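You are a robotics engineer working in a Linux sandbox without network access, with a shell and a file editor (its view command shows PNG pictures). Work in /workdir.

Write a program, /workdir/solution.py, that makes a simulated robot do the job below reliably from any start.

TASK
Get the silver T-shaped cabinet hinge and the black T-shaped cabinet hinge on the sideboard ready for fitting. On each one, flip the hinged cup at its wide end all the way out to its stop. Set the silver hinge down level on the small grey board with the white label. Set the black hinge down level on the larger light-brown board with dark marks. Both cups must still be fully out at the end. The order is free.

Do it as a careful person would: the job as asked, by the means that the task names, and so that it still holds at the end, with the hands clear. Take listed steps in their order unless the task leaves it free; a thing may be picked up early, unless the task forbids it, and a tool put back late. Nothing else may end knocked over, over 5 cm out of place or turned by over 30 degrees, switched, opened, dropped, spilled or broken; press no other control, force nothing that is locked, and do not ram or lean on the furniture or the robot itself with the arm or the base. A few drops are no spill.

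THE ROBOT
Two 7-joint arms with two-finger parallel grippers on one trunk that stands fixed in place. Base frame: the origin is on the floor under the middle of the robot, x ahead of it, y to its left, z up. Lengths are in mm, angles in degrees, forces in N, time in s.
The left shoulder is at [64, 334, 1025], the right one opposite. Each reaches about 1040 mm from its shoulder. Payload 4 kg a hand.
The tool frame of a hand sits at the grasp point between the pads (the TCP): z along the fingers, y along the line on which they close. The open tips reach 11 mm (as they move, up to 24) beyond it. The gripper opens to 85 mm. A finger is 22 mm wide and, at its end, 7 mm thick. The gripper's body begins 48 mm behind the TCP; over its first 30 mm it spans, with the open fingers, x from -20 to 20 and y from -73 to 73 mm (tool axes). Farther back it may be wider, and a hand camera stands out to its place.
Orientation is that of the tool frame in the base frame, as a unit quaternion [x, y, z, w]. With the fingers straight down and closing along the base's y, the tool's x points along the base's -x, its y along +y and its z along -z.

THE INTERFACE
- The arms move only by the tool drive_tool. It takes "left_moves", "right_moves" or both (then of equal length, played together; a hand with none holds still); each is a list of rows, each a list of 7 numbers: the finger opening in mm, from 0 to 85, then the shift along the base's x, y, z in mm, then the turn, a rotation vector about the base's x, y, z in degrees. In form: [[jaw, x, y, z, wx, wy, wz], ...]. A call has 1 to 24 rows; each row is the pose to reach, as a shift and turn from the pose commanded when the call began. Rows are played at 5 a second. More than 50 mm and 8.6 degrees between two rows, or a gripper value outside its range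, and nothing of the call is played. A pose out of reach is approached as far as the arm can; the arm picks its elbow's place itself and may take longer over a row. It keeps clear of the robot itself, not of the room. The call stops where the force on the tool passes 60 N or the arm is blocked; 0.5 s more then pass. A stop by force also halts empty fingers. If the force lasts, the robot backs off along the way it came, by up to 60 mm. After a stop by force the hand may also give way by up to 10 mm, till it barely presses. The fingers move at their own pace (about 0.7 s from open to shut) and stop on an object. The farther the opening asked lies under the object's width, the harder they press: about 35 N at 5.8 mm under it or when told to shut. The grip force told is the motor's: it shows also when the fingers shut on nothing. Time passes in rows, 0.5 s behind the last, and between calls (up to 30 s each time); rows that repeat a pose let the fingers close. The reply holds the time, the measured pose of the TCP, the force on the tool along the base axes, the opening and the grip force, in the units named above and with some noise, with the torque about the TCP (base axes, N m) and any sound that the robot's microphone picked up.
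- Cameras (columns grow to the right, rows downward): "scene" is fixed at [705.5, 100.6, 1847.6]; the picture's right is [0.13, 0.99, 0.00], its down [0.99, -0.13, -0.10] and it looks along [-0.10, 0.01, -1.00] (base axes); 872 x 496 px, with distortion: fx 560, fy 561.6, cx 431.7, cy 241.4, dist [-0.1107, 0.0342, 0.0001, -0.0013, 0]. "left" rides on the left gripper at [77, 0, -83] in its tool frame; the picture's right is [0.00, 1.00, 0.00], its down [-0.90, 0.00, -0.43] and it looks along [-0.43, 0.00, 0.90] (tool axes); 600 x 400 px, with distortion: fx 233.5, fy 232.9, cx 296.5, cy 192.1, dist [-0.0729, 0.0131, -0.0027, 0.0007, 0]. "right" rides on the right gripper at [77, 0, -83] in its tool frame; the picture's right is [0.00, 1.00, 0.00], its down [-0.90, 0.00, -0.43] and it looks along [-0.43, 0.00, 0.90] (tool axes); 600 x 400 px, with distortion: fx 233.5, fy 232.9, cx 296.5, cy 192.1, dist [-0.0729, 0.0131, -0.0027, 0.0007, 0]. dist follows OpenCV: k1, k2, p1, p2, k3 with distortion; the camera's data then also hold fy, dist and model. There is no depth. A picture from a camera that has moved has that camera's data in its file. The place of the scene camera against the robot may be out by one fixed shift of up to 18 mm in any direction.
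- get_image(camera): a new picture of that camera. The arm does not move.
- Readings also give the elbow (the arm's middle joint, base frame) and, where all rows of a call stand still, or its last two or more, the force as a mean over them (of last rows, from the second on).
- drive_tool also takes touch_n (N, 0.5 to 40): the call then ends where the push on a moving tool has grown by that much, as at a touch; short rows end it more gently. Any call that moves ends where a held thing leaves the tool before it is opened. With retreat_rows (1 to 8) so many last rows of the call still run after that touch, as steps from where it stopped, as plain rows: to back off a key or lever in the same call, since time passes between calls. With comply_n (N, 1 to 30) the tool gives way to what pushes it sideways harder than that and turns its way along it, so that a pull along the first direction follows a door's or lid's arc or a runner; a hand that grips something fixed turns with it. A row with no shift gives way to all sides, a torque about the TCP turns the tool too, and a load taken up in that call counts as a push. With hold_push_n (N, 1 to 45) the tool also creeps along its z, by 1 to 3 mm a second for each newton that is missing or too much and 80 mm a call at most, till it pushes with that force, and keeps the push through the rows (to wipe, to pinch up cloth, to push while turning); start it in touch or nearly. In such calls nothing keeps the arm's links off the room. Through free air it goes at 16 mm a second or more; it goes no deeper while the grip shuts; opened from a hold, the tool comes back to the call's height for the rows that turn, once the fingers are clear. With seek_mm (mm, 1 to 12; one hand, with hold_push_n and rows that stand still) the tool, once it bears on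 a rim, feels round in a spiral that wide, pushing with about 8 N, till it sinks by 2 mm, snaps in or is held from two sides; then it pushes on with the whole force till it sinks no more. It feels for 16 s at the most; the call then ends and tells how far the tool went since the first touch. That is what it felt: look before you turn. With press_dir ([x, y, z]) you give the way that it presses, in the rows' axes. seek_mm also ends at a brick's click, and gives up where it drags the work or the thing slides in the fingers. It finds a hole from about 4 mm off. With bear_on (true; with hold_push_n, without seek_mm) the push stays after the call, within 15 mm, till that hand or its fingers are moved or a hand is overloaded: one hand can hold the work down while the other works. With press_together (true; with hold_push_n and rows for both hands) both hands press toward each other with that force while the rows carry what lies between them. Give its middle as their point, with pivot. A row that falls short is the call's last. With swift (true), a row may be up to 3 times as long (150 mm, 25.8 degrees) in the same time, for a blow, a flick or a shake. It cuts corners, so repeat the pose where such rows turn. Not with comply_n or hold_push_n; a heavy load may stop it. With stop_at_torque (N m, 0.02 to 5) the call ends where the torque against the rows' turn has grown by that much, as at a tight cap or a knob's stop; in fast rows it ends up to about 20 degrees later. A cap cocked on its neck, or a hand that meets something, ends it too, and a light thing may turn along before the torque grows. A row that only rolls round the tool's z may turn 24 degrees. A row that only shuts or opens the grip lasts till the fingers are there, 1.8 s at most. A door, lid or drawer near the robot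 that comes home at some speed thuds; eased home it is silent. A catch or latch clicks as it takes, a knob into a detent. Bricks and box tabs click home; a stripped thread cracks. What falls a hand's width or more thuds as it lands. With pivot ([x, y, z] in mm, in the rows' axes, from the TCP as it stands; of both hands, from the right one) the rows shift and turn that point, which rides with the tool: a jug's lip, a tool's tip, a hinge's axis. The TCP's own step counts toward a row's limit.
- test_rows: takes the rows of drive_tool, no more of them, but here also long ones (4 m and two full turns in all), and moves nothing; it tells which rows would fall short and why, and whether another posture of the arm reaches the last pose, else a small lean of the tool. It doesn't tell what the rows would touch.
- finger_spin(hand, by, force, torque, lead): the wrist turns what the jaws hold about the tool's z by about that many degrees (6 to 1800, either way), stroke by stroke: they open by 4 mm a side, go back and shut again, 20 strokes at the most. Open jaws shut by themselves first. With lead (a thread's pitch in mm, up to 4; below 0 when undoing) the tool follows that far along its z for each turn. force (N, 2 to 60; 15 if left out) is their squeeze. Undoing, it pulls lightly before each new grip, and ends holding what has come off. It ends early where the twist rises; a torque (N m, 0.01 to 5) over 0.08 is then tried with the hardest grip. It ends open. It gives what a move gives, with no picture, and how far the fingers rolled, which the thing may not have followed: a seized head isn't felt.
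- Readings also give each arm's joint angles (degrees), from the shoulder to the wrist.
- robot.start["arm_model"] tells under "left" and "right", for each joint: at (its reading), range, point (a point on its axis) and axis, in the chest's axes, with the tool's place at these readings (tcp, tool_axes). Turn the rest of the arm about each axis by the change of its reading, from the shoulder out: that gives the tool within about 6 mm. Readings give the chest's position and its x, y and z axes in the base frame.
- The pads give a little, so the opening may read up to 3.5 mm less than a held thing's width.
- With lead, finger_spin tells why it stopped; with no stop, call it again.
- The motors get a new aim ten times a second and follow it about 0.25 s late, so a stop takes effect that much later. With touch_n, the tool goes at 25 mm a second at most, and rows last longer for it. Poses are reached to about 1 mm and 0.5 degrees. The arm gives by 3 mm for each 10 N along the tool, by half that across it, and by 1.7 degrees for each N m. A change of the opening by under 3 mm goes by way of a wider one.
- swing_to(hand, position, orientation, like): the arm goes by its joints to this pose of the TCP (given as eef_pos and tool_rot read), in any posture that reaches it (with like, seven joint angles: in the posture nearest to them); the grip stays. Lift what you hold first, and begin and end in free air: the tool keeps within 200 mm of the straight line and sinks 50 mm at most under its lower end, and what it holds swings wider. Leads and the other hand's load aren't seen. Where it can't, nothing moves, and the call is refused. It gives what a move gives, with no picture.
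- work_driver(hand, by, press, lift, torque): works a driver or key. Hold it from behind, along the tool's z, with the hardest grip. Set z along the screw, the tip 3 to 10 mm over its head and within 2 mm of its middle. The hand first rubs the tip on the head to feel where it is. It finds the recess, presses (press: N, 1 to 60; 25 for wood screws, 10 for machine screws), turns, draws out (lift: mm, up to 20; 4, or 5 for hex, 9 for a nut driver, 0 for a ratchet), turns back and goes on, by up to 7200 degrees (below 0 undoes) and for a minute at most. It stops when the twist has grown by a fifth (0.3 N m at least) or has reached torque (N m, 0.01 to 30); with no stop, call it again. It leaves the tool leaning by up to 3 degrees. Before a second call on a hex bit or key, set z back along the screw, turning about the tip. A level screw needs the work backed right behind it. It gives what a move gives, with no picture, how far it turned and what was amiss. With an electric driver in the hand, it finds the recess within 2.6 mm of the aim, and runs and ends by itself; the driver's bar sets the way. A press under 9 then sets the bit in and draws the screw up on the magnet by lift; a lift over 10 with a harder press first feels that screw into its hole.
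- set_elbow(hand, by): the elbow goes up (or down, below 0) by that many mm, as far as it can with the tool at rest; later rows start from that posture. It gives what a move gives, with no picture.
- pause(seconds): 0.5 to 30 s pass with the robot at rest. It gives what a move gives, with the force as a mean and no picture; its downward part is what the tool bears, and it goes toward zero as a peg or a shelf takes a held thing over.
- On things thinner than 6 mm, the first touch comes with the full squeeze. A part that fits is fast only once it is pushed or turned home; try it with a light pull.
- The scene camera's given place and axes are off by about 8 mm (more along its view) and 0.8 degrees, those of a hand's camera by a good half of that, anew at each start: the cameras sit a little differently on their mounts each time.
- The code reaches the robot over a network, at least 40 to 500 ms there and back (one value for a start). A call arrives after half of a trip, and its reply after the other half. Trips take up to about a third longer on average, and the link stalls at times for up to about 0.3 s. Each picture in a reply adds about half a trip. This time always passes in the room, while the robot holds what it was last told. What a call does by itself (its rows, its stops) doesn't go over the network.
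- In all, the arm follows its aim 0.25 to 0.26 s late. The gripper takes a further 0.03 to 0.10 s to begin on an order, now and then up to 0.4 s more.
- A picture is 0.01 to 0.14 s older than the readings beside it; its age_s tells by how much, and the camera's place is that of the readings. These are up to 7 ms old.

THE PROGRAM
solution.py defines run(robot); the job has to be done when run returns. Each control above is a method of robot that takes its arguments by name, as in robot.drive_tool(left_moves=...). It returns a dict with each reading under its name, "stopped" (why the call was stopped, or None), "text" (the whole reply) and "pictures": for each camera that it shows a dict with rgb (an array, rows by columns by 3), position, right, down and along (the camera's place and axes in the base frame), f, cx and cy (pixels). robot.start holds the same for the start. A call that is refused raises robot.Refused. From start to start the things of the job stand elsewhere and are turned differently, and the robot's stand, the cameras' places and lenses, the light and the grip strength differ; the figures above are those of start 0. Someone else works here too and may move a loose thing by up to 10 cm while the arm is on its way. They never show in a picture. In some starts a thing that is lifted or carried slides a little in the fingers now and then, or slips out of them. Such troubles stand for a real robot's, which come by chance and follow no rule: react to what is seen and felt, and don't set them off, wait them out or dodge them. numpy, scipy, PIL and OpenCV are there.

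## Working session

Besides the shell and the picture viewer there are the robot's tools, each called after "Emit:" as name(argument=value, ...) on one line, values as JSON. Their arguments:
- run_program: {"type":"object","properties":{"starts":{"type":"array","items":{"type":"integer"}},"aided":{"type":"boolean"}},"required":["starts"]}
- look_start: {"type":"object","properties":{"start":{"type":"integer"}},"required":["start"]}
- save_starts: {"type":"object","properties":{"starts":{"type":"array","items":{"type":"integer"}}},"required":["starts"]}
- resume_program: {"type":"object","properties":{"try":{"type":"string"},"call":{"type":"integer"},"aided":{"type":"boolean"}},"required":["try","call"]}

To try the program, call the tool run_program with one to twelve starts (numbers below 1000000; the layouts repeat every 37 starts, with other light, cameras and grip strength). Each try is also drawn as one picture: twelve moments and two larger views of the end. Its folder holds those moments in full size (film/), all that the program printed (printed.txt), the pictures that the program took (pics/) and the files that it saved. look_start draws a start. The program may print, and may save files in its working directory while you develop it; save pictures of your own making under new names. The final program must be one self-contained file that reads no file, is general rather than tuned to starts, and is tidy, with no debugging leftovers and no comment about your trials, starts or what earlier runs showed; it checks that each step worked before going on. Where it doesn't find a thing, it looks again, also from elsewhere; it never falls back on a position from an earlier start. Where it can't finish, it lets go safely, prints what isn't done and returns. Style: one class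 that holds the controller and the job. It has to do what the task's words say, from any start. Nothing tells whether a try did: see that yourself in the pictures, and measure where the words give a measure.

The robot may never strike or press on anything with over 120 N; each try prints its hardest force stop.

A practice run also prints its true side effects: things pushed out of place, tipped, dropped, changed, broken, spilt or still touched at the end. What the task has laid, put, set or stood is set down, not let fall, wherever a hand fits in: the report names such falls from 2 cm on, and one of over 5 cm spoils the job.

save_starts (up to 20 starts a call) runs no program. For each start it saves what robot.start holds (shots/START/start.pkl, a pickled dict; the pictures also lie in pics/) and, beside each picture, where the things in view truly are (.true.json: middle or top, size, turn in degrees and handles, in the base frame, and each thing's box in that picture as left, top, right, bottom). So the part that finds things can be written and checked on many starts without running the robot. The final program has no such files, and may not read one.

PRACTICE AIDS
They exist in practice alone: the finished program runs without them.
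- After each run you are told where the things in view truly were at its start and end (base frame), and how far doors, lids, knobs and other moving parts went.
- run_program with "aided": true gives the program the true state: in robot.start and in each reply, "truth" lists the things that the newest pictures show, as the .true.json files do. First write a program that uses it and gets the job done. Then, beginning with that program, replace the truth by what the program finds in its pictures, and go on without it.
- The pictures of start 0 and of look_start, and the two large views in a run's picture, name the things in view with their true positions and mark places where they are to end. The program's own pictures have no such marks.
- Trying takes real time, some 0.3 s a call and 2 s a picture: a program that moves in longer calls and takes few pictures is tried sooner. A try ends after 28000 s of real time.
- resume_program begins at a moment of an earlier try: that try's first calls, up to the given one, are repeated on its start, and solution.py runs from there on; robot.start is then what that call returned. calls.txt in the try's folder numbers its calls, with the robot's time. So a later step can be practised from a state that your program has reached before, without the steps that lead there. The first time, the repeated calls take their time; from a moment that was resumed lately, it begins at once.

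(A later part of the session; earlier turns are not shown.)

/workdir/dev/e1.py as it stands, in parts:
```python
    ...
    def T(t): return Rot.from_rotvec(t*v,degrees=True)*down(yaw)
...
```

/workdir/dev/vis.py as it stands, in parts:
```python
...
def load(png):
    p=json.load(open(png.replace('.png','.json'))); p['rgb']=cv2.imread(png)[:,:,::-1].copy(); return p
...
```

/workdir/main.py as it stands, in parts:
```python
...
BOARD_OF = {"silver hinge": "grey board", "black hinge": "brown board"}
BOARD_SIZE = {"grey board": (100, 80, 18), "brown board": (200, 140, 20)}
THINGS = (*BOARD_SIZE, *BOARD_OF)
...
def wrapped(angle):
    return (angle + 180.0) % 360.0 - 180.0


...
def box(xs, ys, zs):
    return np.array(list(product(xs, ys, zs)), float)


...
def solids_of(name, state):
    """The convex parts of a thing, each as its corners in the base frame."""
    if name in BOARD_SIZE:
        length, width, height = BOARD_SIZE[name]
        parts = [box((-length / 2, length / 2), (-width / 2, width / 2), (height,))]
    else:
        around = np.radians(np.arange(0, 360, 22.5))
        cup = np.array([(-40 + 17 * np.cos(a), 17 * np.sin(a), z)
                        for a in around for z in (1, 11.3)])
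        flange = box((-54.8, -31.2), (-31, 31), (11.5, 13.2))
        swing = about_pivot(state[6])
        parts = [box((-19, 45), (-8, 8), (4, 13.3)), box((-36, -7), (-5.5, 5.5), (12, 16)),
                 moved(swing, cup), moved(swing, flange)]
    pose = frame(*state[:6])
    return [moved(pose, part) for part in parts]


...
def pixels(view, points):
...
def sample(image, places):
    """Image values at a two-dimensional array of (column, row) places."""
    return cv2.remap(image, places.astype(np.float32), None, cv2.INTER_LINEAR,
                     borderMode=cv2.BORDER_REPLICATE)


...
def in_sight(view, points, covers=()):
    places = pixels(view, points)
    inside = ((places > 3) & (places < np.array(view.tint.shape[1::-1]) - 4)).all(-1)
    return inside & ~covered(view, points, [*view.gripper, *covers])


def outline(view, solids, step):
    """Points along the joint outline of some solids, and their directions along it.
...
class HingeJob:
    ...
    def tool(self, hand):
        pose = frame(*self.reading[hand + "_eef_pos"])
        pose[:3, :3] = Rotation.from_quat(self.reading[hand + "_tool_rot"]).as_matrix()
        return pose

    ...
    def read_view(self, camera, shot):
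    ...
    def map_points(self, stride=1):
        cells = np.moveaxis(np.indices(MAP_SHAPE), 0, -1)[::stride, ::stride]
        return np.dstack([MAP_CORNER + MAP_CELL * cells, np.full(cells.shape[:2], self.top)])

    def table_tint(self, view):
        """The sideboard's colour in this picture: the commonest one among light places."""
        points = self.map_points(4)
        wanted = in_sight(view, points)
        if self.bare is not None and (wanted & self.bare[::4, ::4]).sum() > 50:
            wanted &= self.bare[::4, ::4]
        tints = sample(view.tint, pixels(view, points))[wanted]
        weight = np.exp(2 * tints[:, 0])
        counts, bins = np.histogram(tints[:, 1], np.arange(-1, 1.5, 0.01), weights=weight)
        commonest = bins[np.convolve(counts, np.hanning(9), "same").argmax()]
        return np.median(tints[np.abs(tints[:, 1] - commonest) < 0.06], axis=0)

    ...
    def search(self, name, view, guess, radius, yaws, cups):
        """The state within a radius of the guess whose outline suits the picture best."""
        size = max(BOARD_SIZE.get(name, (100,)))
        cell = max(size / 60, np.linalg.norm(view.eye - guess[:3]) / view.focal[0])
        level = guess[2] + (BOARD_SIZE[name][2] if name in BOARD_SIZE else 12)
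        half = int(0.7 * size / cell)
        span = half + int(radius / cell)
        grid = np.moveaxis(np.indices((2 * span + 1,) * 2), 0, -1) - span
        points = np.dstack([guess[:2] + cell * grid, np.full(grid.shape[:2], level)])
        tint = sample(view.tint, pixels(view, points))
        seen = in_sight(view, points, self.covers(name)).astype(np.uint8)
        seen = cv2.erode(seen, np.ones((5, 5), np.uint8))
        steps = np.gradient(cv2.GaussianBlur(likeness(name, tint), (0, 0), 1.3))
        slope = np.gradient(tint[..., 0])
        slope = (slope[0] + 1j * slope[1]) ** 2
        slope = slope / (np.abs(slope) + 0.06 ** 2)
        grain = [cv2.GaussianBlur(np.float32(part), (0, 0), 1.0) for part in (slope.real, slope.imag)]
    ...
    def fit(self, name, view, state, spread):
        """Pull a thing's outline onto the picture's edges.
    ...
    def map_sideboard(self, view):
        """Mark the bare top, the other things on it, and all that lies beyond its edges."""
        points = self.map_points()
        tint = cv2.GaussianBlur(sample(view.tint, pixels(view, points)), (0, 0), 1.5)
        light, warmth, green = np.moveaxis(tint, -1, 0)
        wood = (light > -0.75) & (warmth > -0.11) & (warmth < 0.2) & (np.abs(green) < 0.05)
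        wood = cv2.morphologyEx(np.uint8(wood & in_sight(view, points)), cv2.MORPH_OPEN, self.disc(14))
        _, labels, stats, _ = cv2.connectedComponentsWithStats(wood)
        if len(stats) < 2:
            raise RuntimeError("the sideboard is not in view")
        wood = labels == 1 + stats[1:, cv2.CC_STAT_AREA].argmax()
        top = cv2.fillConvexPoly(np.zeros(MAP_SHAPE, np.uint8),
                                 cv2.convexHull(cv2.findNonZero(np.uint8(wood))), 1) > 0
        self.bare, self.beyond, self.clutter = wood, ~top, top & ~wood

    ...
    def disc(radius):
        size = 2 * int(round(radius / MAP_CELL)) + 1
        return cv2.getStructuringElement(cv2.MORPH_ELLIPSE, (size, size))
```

View /workdir/tmp/a.png

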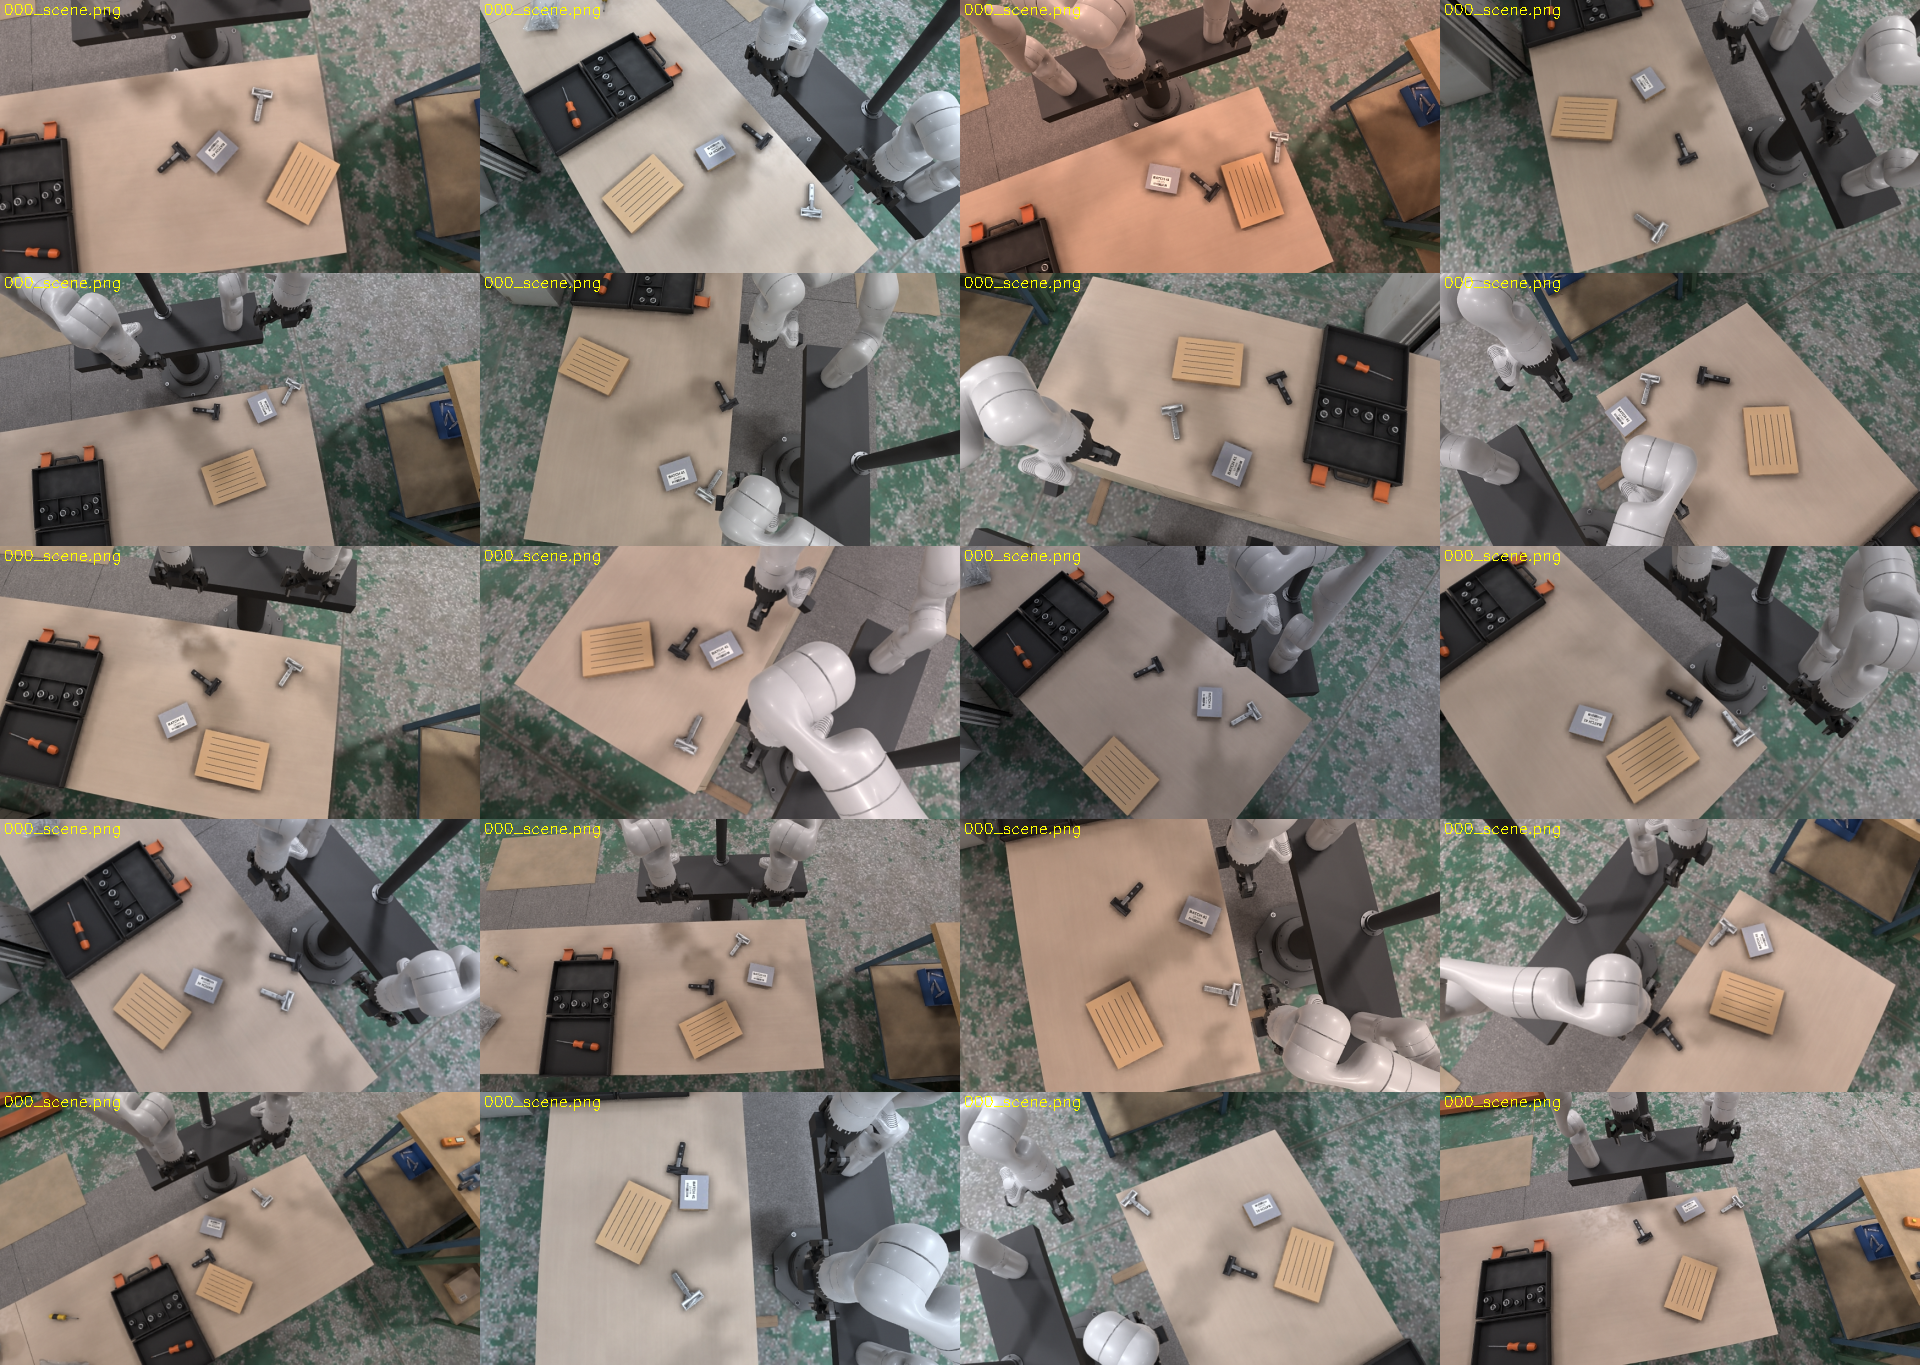

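```bash
cd /workdir && cat > dev/off.py <<'EOF'
import sys,pickle,json,time; sys.path.insert(0,'.')
import main
from main import *
np.set_printoptions(precision=2,suppress=True,linewidth=200)
class R:
    class Refused(Exception): pass
def job(i):
    r=R(); r.start=pickle.load(open(f'shots/{i}/start.pkl','rb')); return HingeJob(r)
def states(things):
    out={}
    hs=[t for t in things if t['name']=='cup hinge']
    cups=[t for t in things if t['name']=='cup hinge cup']
    for t in things:
        c=t['centre']
        if t['name']=='board coupon': out['grey board']=np.array([c[0],c[1],c[2]-9,t['yaw'],0,0,0.])
        if t['name']=='rough beech front': out['brown board']=np.array([c[0],c[1],c[2]-10,t['yaw'],0,0,0.])
    for n,t,cu in zip(('silver hinge','black hinge'),hs,cups):
        c=np.array(t['centre']); a=np.radians(t['yaw'])
        out[n]=np.array([c[0]-13*np.cos(a),c[1]-13*np.sin(a),c[2]-7,t['yaw'],0,0,cu['now']])
    return out
def truth(i): return states(json.load(open(f'shots/{i}/pics/000_scene.true.json'))['things'])
def draw(img,view,name,state,col=(0,255,0),s=1):
    so=solids_of(name,state); w,d=outline(view,so,2.0)
    for p in pixels(view,w@np.vstack(so)): cv2.circle(img,(int((p[0]+.5)*s*16),int((p[1]+.5)*s*16)),8,col,-1,cv2.LINE_AA,4)
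EOF
cat > dev/t4.py <<'EOF'
from dev.off import *
for i in range(20):
    j=job(i); T=truth(i); t0=time.time()
    v=j.read_view('scene',j.robot.start['pictures']['scene'])
    j.map_sideboard(v)
    line=f'{i:2d} '
    for n in THINGS:
        g=np.array([600,100,920,0,0,0,0.])
        sc,st=j.search(n,v,g,650,range(0,180 if n in BOARD_SIZE else 360,10),[0])
        st2,oe,vis=j.fit(n,v,st,np.array([10,10,0,10,0,0,0]))
        e=st2-T[n]; e[3]=wrapped(e[3]) if n in BOARD_OF else wrapped(2*e[3])/2
        line+=f'| {n[:5]} {sc:.2f} {oe:.2f} {e[0]:6.1f} {e[1]:6.1f} {e[3]:6.1f} '
    print(line,'%.1f'%(time.time()-t0))
EOF
python3 -m dev.t4
```

```text
 0 | grey  1.14 1.00   -0.3  -11.4   -0.4 | brown 0.89 0.70    2.1   -8.8   -0.5 | silve 1.04 1.00   -1.8   -9.4    0.1 | black 0.72 0.98   -0.2  -12.6   -0.4  16.0
 1 | grey  0.86 1.00   -6.2   14.9   -0.9 | brown 0.96 0.70   -7.0   17.0   -0.5 | silve 0.74 1.00   -3.1   16.5   -1.3 | black 0.87 0.99   -4.1   17.3   -0.9  14.6
 2 | grey  1.17 1.00  -14.6    7.1   -0.6 | brown 0.88 0.88   -9.4    6.9    0.6 | silve 0.93 1.00  -12.5   12.7    0.3 | black 1.03 0.98  -12.9    7.9   -0.5  14.8
 3 | grey  0.85 1.00   -4.9  -15.7    0.1 | brown 0.87 0.52   -3.9   -4.3    0.3 | silve 0.91 1.00   -4.8   -7.4    0.2 | black 0.76 0.99   -6.7  -11.1    0.6  13.1
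 4 | grey  0.93 1.00   -8.5    8.8    0.7 | brown 1.06 1.00   -7.5   10.8    0.4 | silve 0.76 0.99   -8.8    8.6    0.2 | black 0.72 0.99   -5.6    8.2    0.0  18.1
 5 | grey  0.98 1.00   18.2    5.9   -0.1 | brown 0.99 0.99   20.7    7.5    0.2 | silve 0.95 1.00   17.1    6.0    0.7 | black 0.90 0.99   18.8    5.5    0.6  13.0
 6 | grey  1.05 1.00   16.4   -2.3   -0.3 | brown 0.88 1.00   19.9   -0.8    0.5 | silve 0.84 1.00   17.5    0.4    0.4 | black 0.90 0.95   19.1   -2.6   -0.5  13.0
 7 | grey  0.75 1.00   -6.2   -2.3   -0.4 | brown 0.81 0.51   -6.6  -10.5    0.2 | silve 1.00 1.00   -3.8   -0.2    0.4 | black 0.77 0.94   -0.9   -4.5   -0.6  15.2
 8 | grey  0.97 1.00   -4.7   -9.4    0.5 | brown 1.01 1.00   -5.5  -10.4    0.1 | silve 0.79 0.95   -2.9  -14.0    0.0 | black 0.95 0.99   -3.4  -10.1    0.2  21.6
 9 | grey  1.01 1.00    0.6   -4.0    0.3 | brown 0.97 0.69   -5.8    0.9    0.2 | silve 0.72 0.99    0.7   -4.1    0.1 | black 0.88 0.96   -0.3   -3.8   -0.1  16.1
10 | grey  0.92 1.00   -2.3  -12.0    0.4 | brown 0.80 0.61    1.8   -4.5   -0.1 | silve 0.80 1.00   -5.8  -11.9    0.5 | black 0.93 0.99    2.1  -13.9    0.2  9.3
11 | grey  1.03 1.00   -6.2   -4.0    1.0 | brown 0.95 0.52   -6.7    3.3    0.6 | silve 0.89 0.96  -17.9   -1.0   -0.8 | black 0.61 0.89  -13.4   -4.6    0.6  15.8
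12 | grey  1.12 1.00   -8.4   11.7   -0.3 | brown 1.00 1.00   -9.6   11.9   -0.8 | silve 0.93 1.00   -7.6   13.2   -0.3 | black 0.50 0.75   -7.0   13.9   -0.2  28.1
13 | grey  1.02 1.00   14.4   23.0    0.5 | brown 0.84 1.00   18.2   21.3    0.5 | silve 0.97 1.00   13.5   22.2    0.7 | black 0.80 1.00   16.5   20.4    0.3  11.8
14 | grey  0.93 1.00   -9.4   23.9    0.1 | brown 0.89 0.97  -11.2   19.8    0.2 | silve 0.89 0.99   -7.8   22.6    0.4 | black 0.92 0.97  -12.6   25.4    0.0  19.5
15 | grey  1.06 1.00    2.6   -2.6   -0.1 | brown 0.97 1.00    0.3   -1.8   -0.6 | silve 0.95 0.94    3.7   -1.6   -0.5 | black 0.84 0.97    1.3    3.2   -0.2  28.8
16 | grey  1.05 1.00  -11.1  -15.7    0.6 | brown 1.00 0.98   -5.1  -13.9    1.0 | silve 0.88 0.99  -13.5  -11.2   -0.7 | black 0.85 0.96   -7.4  -16.5    0.8  9.9
17 | grey  0.95 1.00    1.4   -5.1   -1.5 | brown 1.07 0.85   -0.8   -7.1   -0.7 | silve 0.85 1.00    6.2   -7.8   -0.5 | black 0.94 0.96   -0.8   -4.5   -0.8  19.6
18 | grey  1.10 1.00   -8.6   -1.8   -1.1 | brown 0.83 0.53  -16.5   -8.2   -0.7 | silve 0.79 0.99  -14.4    9.0   -0.5 | black 0.96 0.95  -12.8   -3.9   -0.1  30.0
19 | grey  0.45 0.54 -155.7  127.1  -21.9 | brown 0.81 0.68  -58.8  631.2  -60.1 | silve 0.50 0.58  154.8  306.2  178.9 | black 0.56 0.97    1.9    7.0   -0.1  12.0
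```

```bash
cd /workdir && cat > dev/t5.py <<'EOF'
from dev.off import *
ims=[]
for i in range(20):
    j=job(i); T=truth(i)
    shot=j.robot.start['pictures']['scene']
    v=j.read_view('scene',shot)
    j.map_sideboard(v)
    o=sample(shot['rgb'],pixels(v,j.map_points()))[...,::-1].astype(float)
    o[~in_sight(v,j.map_points())]=0
    o[j.clutter]=o[j.clutter]*.5+(0,0,127); o[j.beyond]=o[j.beyond]*.5+(90,0,0)
    o=cv2.resize(o.astype(np.uint8),None,fx=.45,fy=.45,interpolation=cv2.INTER_AREA); cv2.putText(o,str(i),(3,14),0,.5,(0,255,255)); ims.append(o)
cv2.imwrite('tmp/a.png',np.vstack([np.hstack(ims[k:k+4]) for k in range(0,20,4)]))
EOF
python3 -m dev.t5
```

```text
(no output)
```

View /workdir/tmp/a.png

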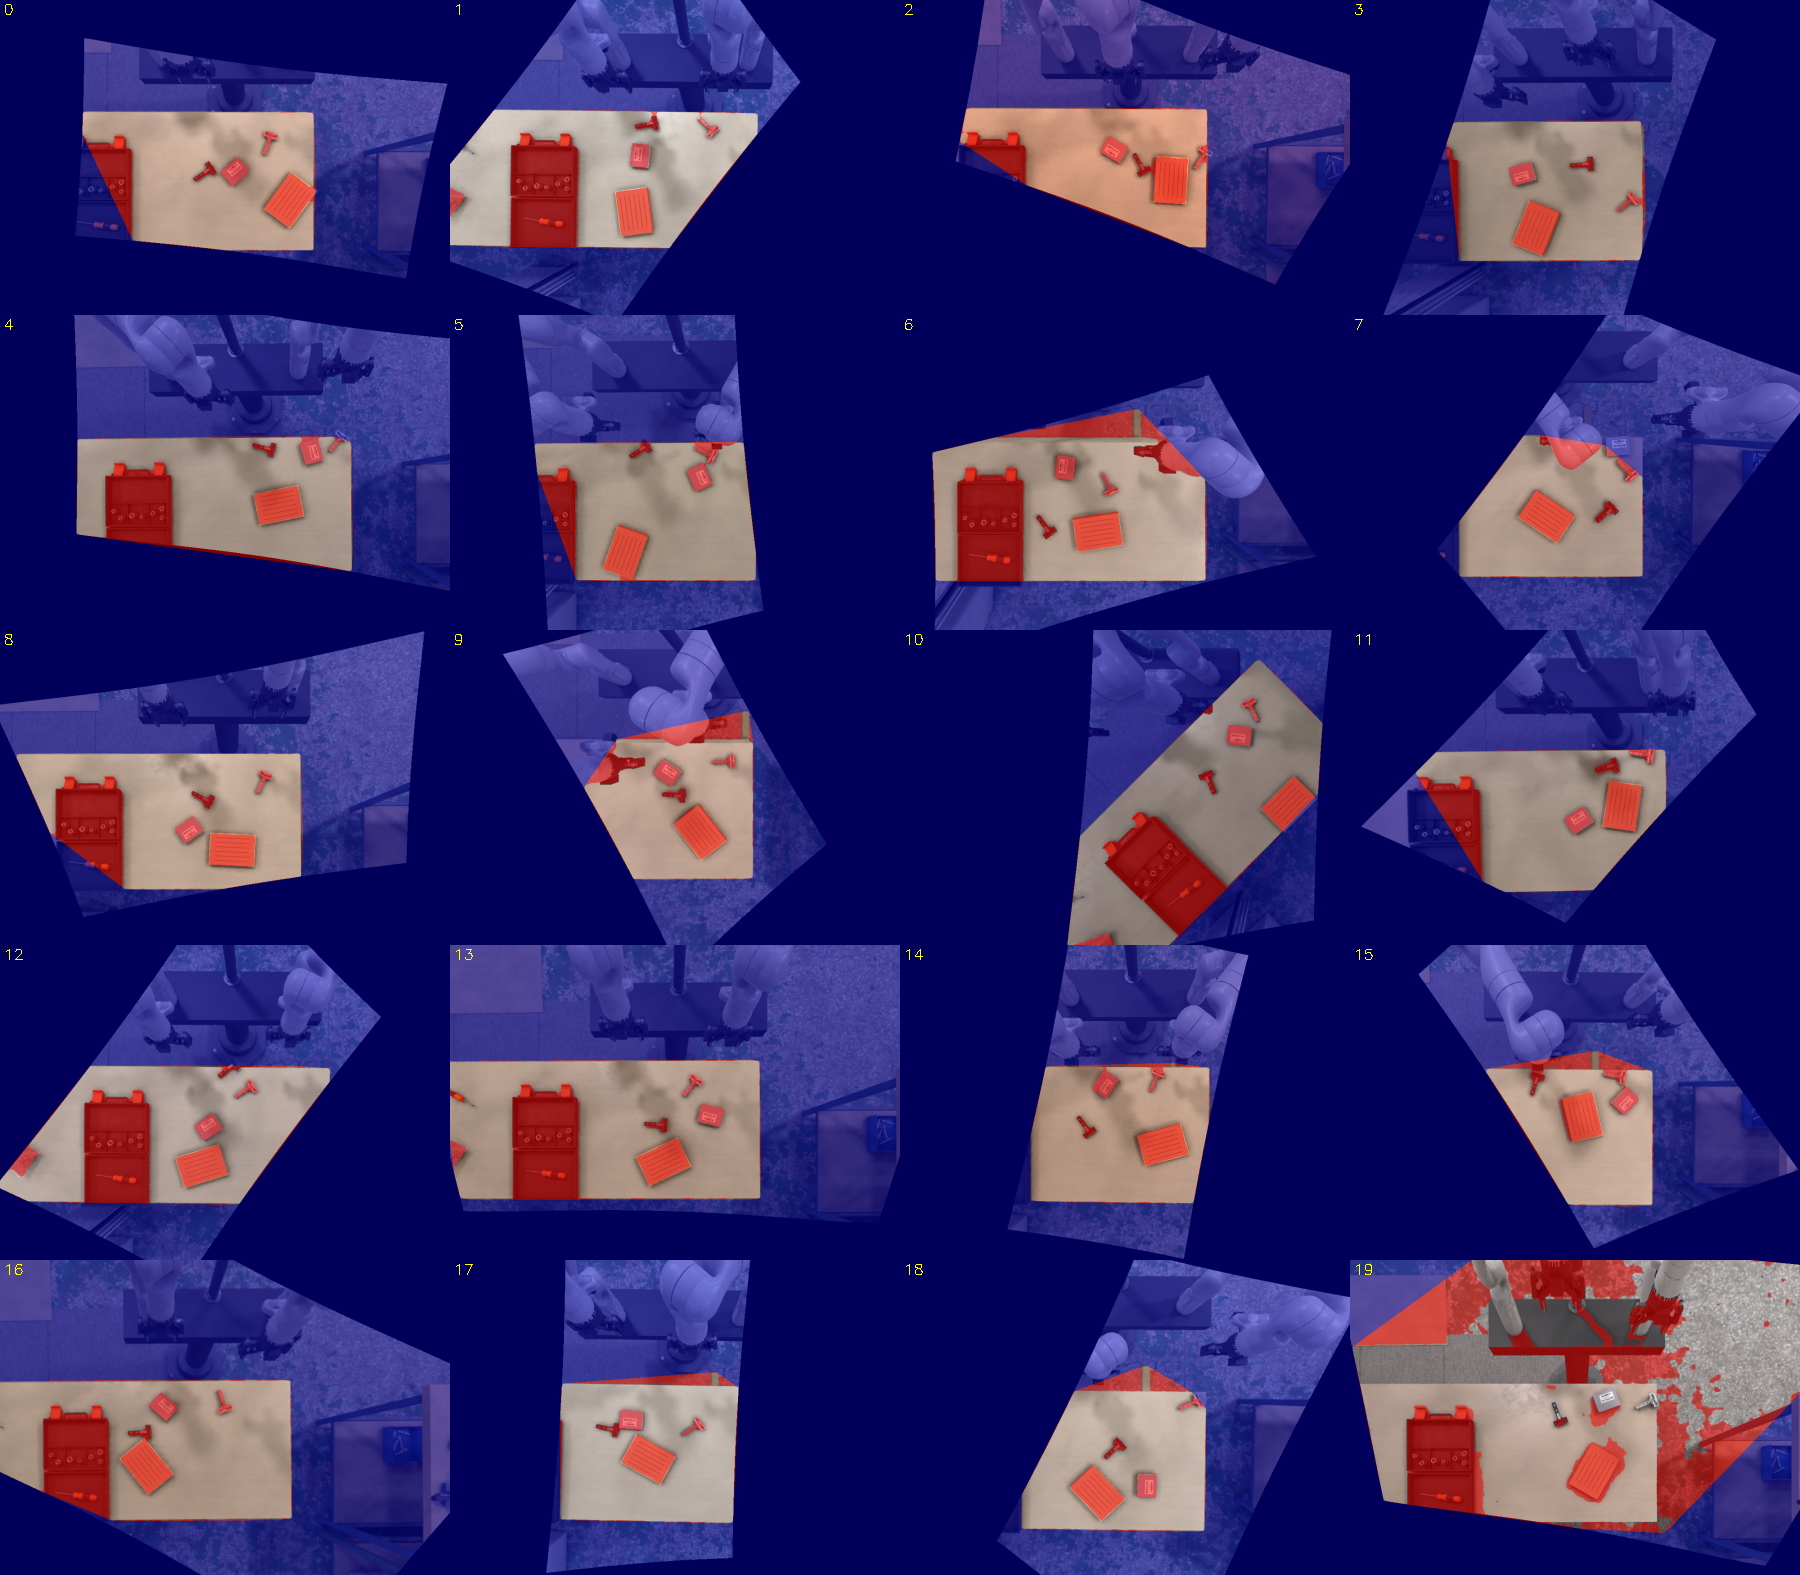

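```bash
cd /workdir && python3 - <<'EOF'
s=open('main.py').read()
s=s.replace('''        length, width, height = BOARD_SIZE[name]
        parts = [box((-length / 2, length / 2), (-width / 2, width / 2), (height,))]
''','''        length, width, height = BOARD_SIZE[name]
        levels = (height,) if name == "grey board" else (2, height)  # only its face is grey
        parts = [box((-length / 2, length / 2), (-width / 2, width / 2), levels)]
''')
s=s.replace('''        """The sideboard's colour in this picture: the commonest one among light places."""
        points = self.map_points(4)
        wanted = in_sight(view, points)
        if self.bare is not None and (wanted & self.bare[::4, ::4]).sum() > 50:
            wanted &= self.bare[::4, ::4]
        tints = sample(view.tint, pixels(view, points))[wanted]
        weight = np.exp(2 * tints[:, 0])
''','''        """The sideboard's colour in this picture: the commonest one of light, even places."""
        points = self.map_points(4)
        wanted = in_sight(view, points)
        if self.bare is not None and (wanted & self.bare[::4, ::4]).sum() > 50:
            wanted &= self.bare[::4, ::4]
        tints = sample(view.tint, pixels(view, points))
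        grain = cv2.morphologyEx(tints[..., 0], cv2.MORPH_GRADIENT, np.ones((5, 5), np.uint8))
        tints, weight = tints[wanted], (np.exp(2 * tints[..., 0]) / (grain + 0.05) ** 2)[wanted]
''')
s=s.replace('''        cell = max(size / 60, np.linalg.norm(view.eye - guess[:3]) / view.focal[0])
''','''        cell = max(size / 60, 1.2 * np.linalg.norm(view.eye - guess[:3]) / view.focal[0])
''')
s=s.replace('''        span = half + int(radius / cell)
        grid = np.moveaxis(np.indices((2 * span + 1,) * 2), 0, -1) - span
''','''        span = half + (np.ones(2) * radius / cell).astype(int)
        grid = np.moveaxis(np.indices(2 * span + 1), 0, -1) - span
''')
s=s.replace("cv2.MORPH_OPEN, self.disc(14))","cv2.MORPH_OPEN, self.disc(24))")
open('main.py','w').write(s)
EOF
cat > dev/t4.py <<'EOF'
from dev.off import *
for i in range(20):
    j=job(i); T=truth(i); t0=time.time()
    v=j.read_view('scene',j.robot.start['pictures']['scene'])
    j.map_sideboard(v)
    line=f'{i:2d} '
    P=j.map_points()[~j.beyond]; lo,hi=P.min(0),P.max(0)
    for n in THINGS:
        g=np.r_[(lo+hi)/2,0,0,0,0.]
        sc,st=j.search(n,v,g,(hi-lo)[:2]/2+30,range(0,180 if n in BOARD_SIZE else 360,10),[0])
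        st2,oe,vis=j.fit(n,v,st,np.array([10,10,0,10,0,0,0]))
        e=st2-T[n]; e[3]=wrapped(e[3]) if n in BOARD_OF else wrapped(2*e[3])/2
        line+=f'| {n[:5]} {sc:.2f} {oe:.2f} {e[0]:6.1f} {e[1]:6.1f} {e[3]:6.1f} '
    print(line,'%.1f'%(time.time()-t0))
EOF
python3 -m dev.t4; ls runs/*/
```

```text
 0 | grey  1.20 1.00   -0.2  -11.4   -0.4 | brown 0.92 0.97    3.0   -9.7    0.3 | silve 1.02 1.00   -1.8   -9.5    0.1 | black 0.77 0.98   -0.2  -12.7   -0.4  9.9
 1 | grey  0.93 1.00   -6.3   14.8   -1.0 | brown 1.00 1.00   -6.4   12.5   -0.5 | silve 0.79 1.00   -3.0   16.5   -1.2 | black 0.88 0.99   -4.2   17.3   -0.9  11.7
 2 | grey  1.22 1.00  -14.6    7.1   -0.6 | brown 0.93 0.98   -9.5    7.5   -0.0 | silve 0.89 1.00  -12.5   12.7    0.3 | black 1.00 0.98  -13.0    7.9   -0.5  7.5
 3 | grey  0.96 1.00   -4.9  -15.7    0.1 | brown 1.02 1.00   -1.3  -12.2    0.3 | silve 0.95 1.00   -4.8   -7.4    0.2 | black 0.80 0.99   -6.7  -11.1    0.6  7.7
 4 | grey  1.01 1.00   -8.5    8.8    0.6 | brown 1.04 1.00   -7.3   10.9    0.5 | silve 0.76 0.99   -8.8    8.5    0.2 | black 0.78 0.99   -5.6    8.2    0.0  6.2
 5 | grey  1.07 1.00   18.2    5.8   -0.0 | brown 1.08 1.00   20.1    6.3    0.4 | silve 0.93 1.00   17.1    5.9    0.7 | black 0.87 0.99   18.9    5.5    0.6  7.8
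 6 | grey  1.09 1.00   16.4   -2.3   -0.3 | brown 0.99 1.00   19.4   -0.9    0.5 | silve 0.89 1.00   17.5    0.5    0.4 | black 1.02 0.95   19.2   -2.6   -0.5  9.3
 7 | grey  0.79 1.00   -6.2   -2.3   -0.3 | brown 0.90 0.76   -0.1  -11.2    0.3 | silve 0.99 1.00   -3.8   -0.2    0.4 | black 0.80 0.94   -0.9   -4.5   -0.6  8.9
 8 | grey  1.01 1.00   -4.7   -9.4    0.4 | brown 0.99 1.00   -5.5  -10.4    0.1 | silve 0.86 0.95   -3.0  -14.0   -0.0 | black 0.87 0.99   -3.4  -10.1    0.2  10.8
 9 | grey  1.06 1.00    0.6   -4.0    0.3 | brown 1.08 1.00   -0.7   -3.6    0.1 | silve 0.75 0.99    0.7   -4.1    0.2 | black 0.95 0.96   -0.3   -3.8   -0.1  9.1
10 | grey  0.94 1.00   -2.2  -12.0    0.3 | brown 0.89 0.79    5.5   -8.5    0.3 | silve 0.82 1.00   -5.8  -11.9    0.5 | black 0.88 0.98    2.1  -13.8    0.2  10.2
11 | grey  1.10 0.98   -6.2   -4.0    1.1 | brown 1.00 0.57  -12.2    1.4    0.6 | silve 0.85 0.97  -17.9   -1.0   -0.8 | black 0.66 0.91  -13.4   -4.5    0.6  8.4
12 | grey  1.15 1.00   -8.4   11.7   -0.3 | brown 0.99 1.00   -8.9   10.7   -0.8 | silve 0.92 1.00   -7.6   13.2   -0.3 | black 0.53 0.75   -7.0   14.0   -0.2  12.0
13 | grey  1.08 1.00   14.4   23.0    0.5 | brown 0.87 1.00   18.2   21.2    0.5 | silve 0.99 0.99   13.5   22.1    0.7 | black 0.77 1.00   16.5   20.4    0.3  8.9
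14 | grey  0.97 1.00   -9.4   23.9    0.0 | brown 0.92 1.00   -9.2   20.4   -0.3 | silve 0.88 0.99   -7.8   22.6    0.4 | black 0.94 0.97  -12.6   25.3    0.0  11.2
15 | grey  1.11 1.00    2.6   -2.6   -0.2 | brown 0.94 1.00    0.8   -0.9   -0.6 | silve 0.92 0.94    3.7   -1.7   -0.4 | black 0.85 0.97    1.3    3.2   -0.2  10.1
16 | grey  1.04 1.00  -11.0  -15.6    0.6 | brown 1.03 1.00   -5.1  -13.9    1.0 | silve 0.90 1.00  -13.5  -11.2   -0.7 | black 0.78 0.96   -7.3  -16.5    0.9  8.4
17 | grey  1.01 1.00    1.4   -5.1   -1.5 | brown 1.13 1.00    2.1   -8.7   -0.9 | silve 0.86 1.00    6.2   -7.8   -0.5 | black 1.01 0.96   -0.8   -4.5   -0.8  9.4
18 | grey  1.11 1.00   -8.6   -1.8   -1.1 | brown 0.88 1.00  -11.2   -7.1   -0.5 | silve 0.81 1.00  -14.4    8.9   -0.5 | black 0.93 0.95  -12.9   -3.8   -0.2  9.5
19 | grey  1.08 1.00   -1.3   10.0   -0.2 | brown 1.02 0.95    6.3    9.3    0.4 | silve 0.80 0.98   -1.8   12.4    0.4 | black 0.85 0.96    2.0    7.2   -0.1  8.9
runs/002_start0/:
calls.txt
film
film.png
pics
printed.txt
snap00_left.pkl
snap01_left.pkl
snap02_left.pkl
snap03_left.pkl
snap04_left.pkl
snap05_left.pkl
snap06_left.pkl
snap07_left.pkl
snap08_left.pkl
solution.py

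runs/003_start0/:
calls.txt
film
film.png
pics
printed.txt
solution.py

runs/004_start0/:
calls.txt
film
film.png
printed.txt
solution.py

runs/005_start0/:
calls.txt
film
film.png
pics
printed.txt
snap00_left.pkl
solution.py

runs/006_start0/:
calls.txt
film
film.png
pics
printed.txt
snap00_left.pkl
snap01_left.pkl
snap02_left.pkl
snap03_left.pkl
solution.py

runs/007_start0/:
calls.txt
film
film.png
pics
printed.txt
snap00_left.pkl
snap01_left.pkl
snap02_left.pkl
snap03_left.pkl
snap04_left.pkl
solution.py
```

```bash
cd /workdir && cat > dev/t6.py <<'EOF'
from dev.off import *
import glob
j=job(0); T0=truth(0)
v=j.read_view('scene',j.robot.start['pictures']['scene']); j.map_sideboard(v)
j.read_view('left',j.robot.start['pictures']['left'])
ims=[]
for f in sorted(glob.glob('runs/00[2-7]*/snap*.pkl')):
    o=pickle.load(open(f,'rb')); j.reading=o['last']
    v=j.read_view('left',o['pictures']['left'])
    img=cv2.resize(o['pictures']['left']['rgb'][...,::-1],None,fx=1,fy=1)
    th=o['truth']
    print(f, j.tool('left')[:3,3])
    for n in THINGS:
        t=T0[n].copy()
        if n in BOARD_OF:
            c=[x for x in th if x['name']=='cup hinge' and np.linalg.norm(np.array(x['centre'])-t[:3])<50]
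            cu=[x for x in th if x['name']=='cup hinge cup' and np.linalg.norm(np.array(x['pivot'])-t[:3])<50]
            if not c or not cu: continue
            t=states(c+cu)['silver hinge']
        if not in_sight(v,t[None,:3])[0]: continue
        t0=time.time()
        g=t+(15,-12,0,5,0,0,0)
        sc,st=j.search(n,v,g,45,g[3]+np.arange(-15,16,6),[0] if n in BOARD_SIZE else range(0,101,20))
        t1=time.time()
        st2,oe,vis=j.fit(n,v,st,np.array([10,10,0,10,0,0,20*(n in BOARD_OF)]))
        st3,oe3,vis=j.fit(n,v,st2,np.array([10,10,10,10,0,0,20*(n in BOARD_OF)]))
        print('   ',n,'%.2f %.2f %.2f'%(sc,oe,vis),t[6],(st-t)[[0,1,3,6]],(st2-t)[[0,1,3,6]],(st3-t)[[0,1,2,3,6]],'%.1f %.1f'%(t1-t0,time.time()-t1))
        draw(img,v,n,st2)
    ims.append(img)
while len(ims)%4: ims.append(ims[0]*0)
cv2.imwrite('tmp/a.png',np.vstack([np.hstack(ims[k:k+4]) for k in range(0,len(ims),4)]))
EOF
python3 -m dev.t6
```

```text
Traceback (most recent call last):
  File "/workdir/dev/t6.py", line 8, in <module>
    o=pickle.load(open(f,'rb')); j.reading=o['last']
                                           ~^^^^^^^^
KeyError: 'last'
```

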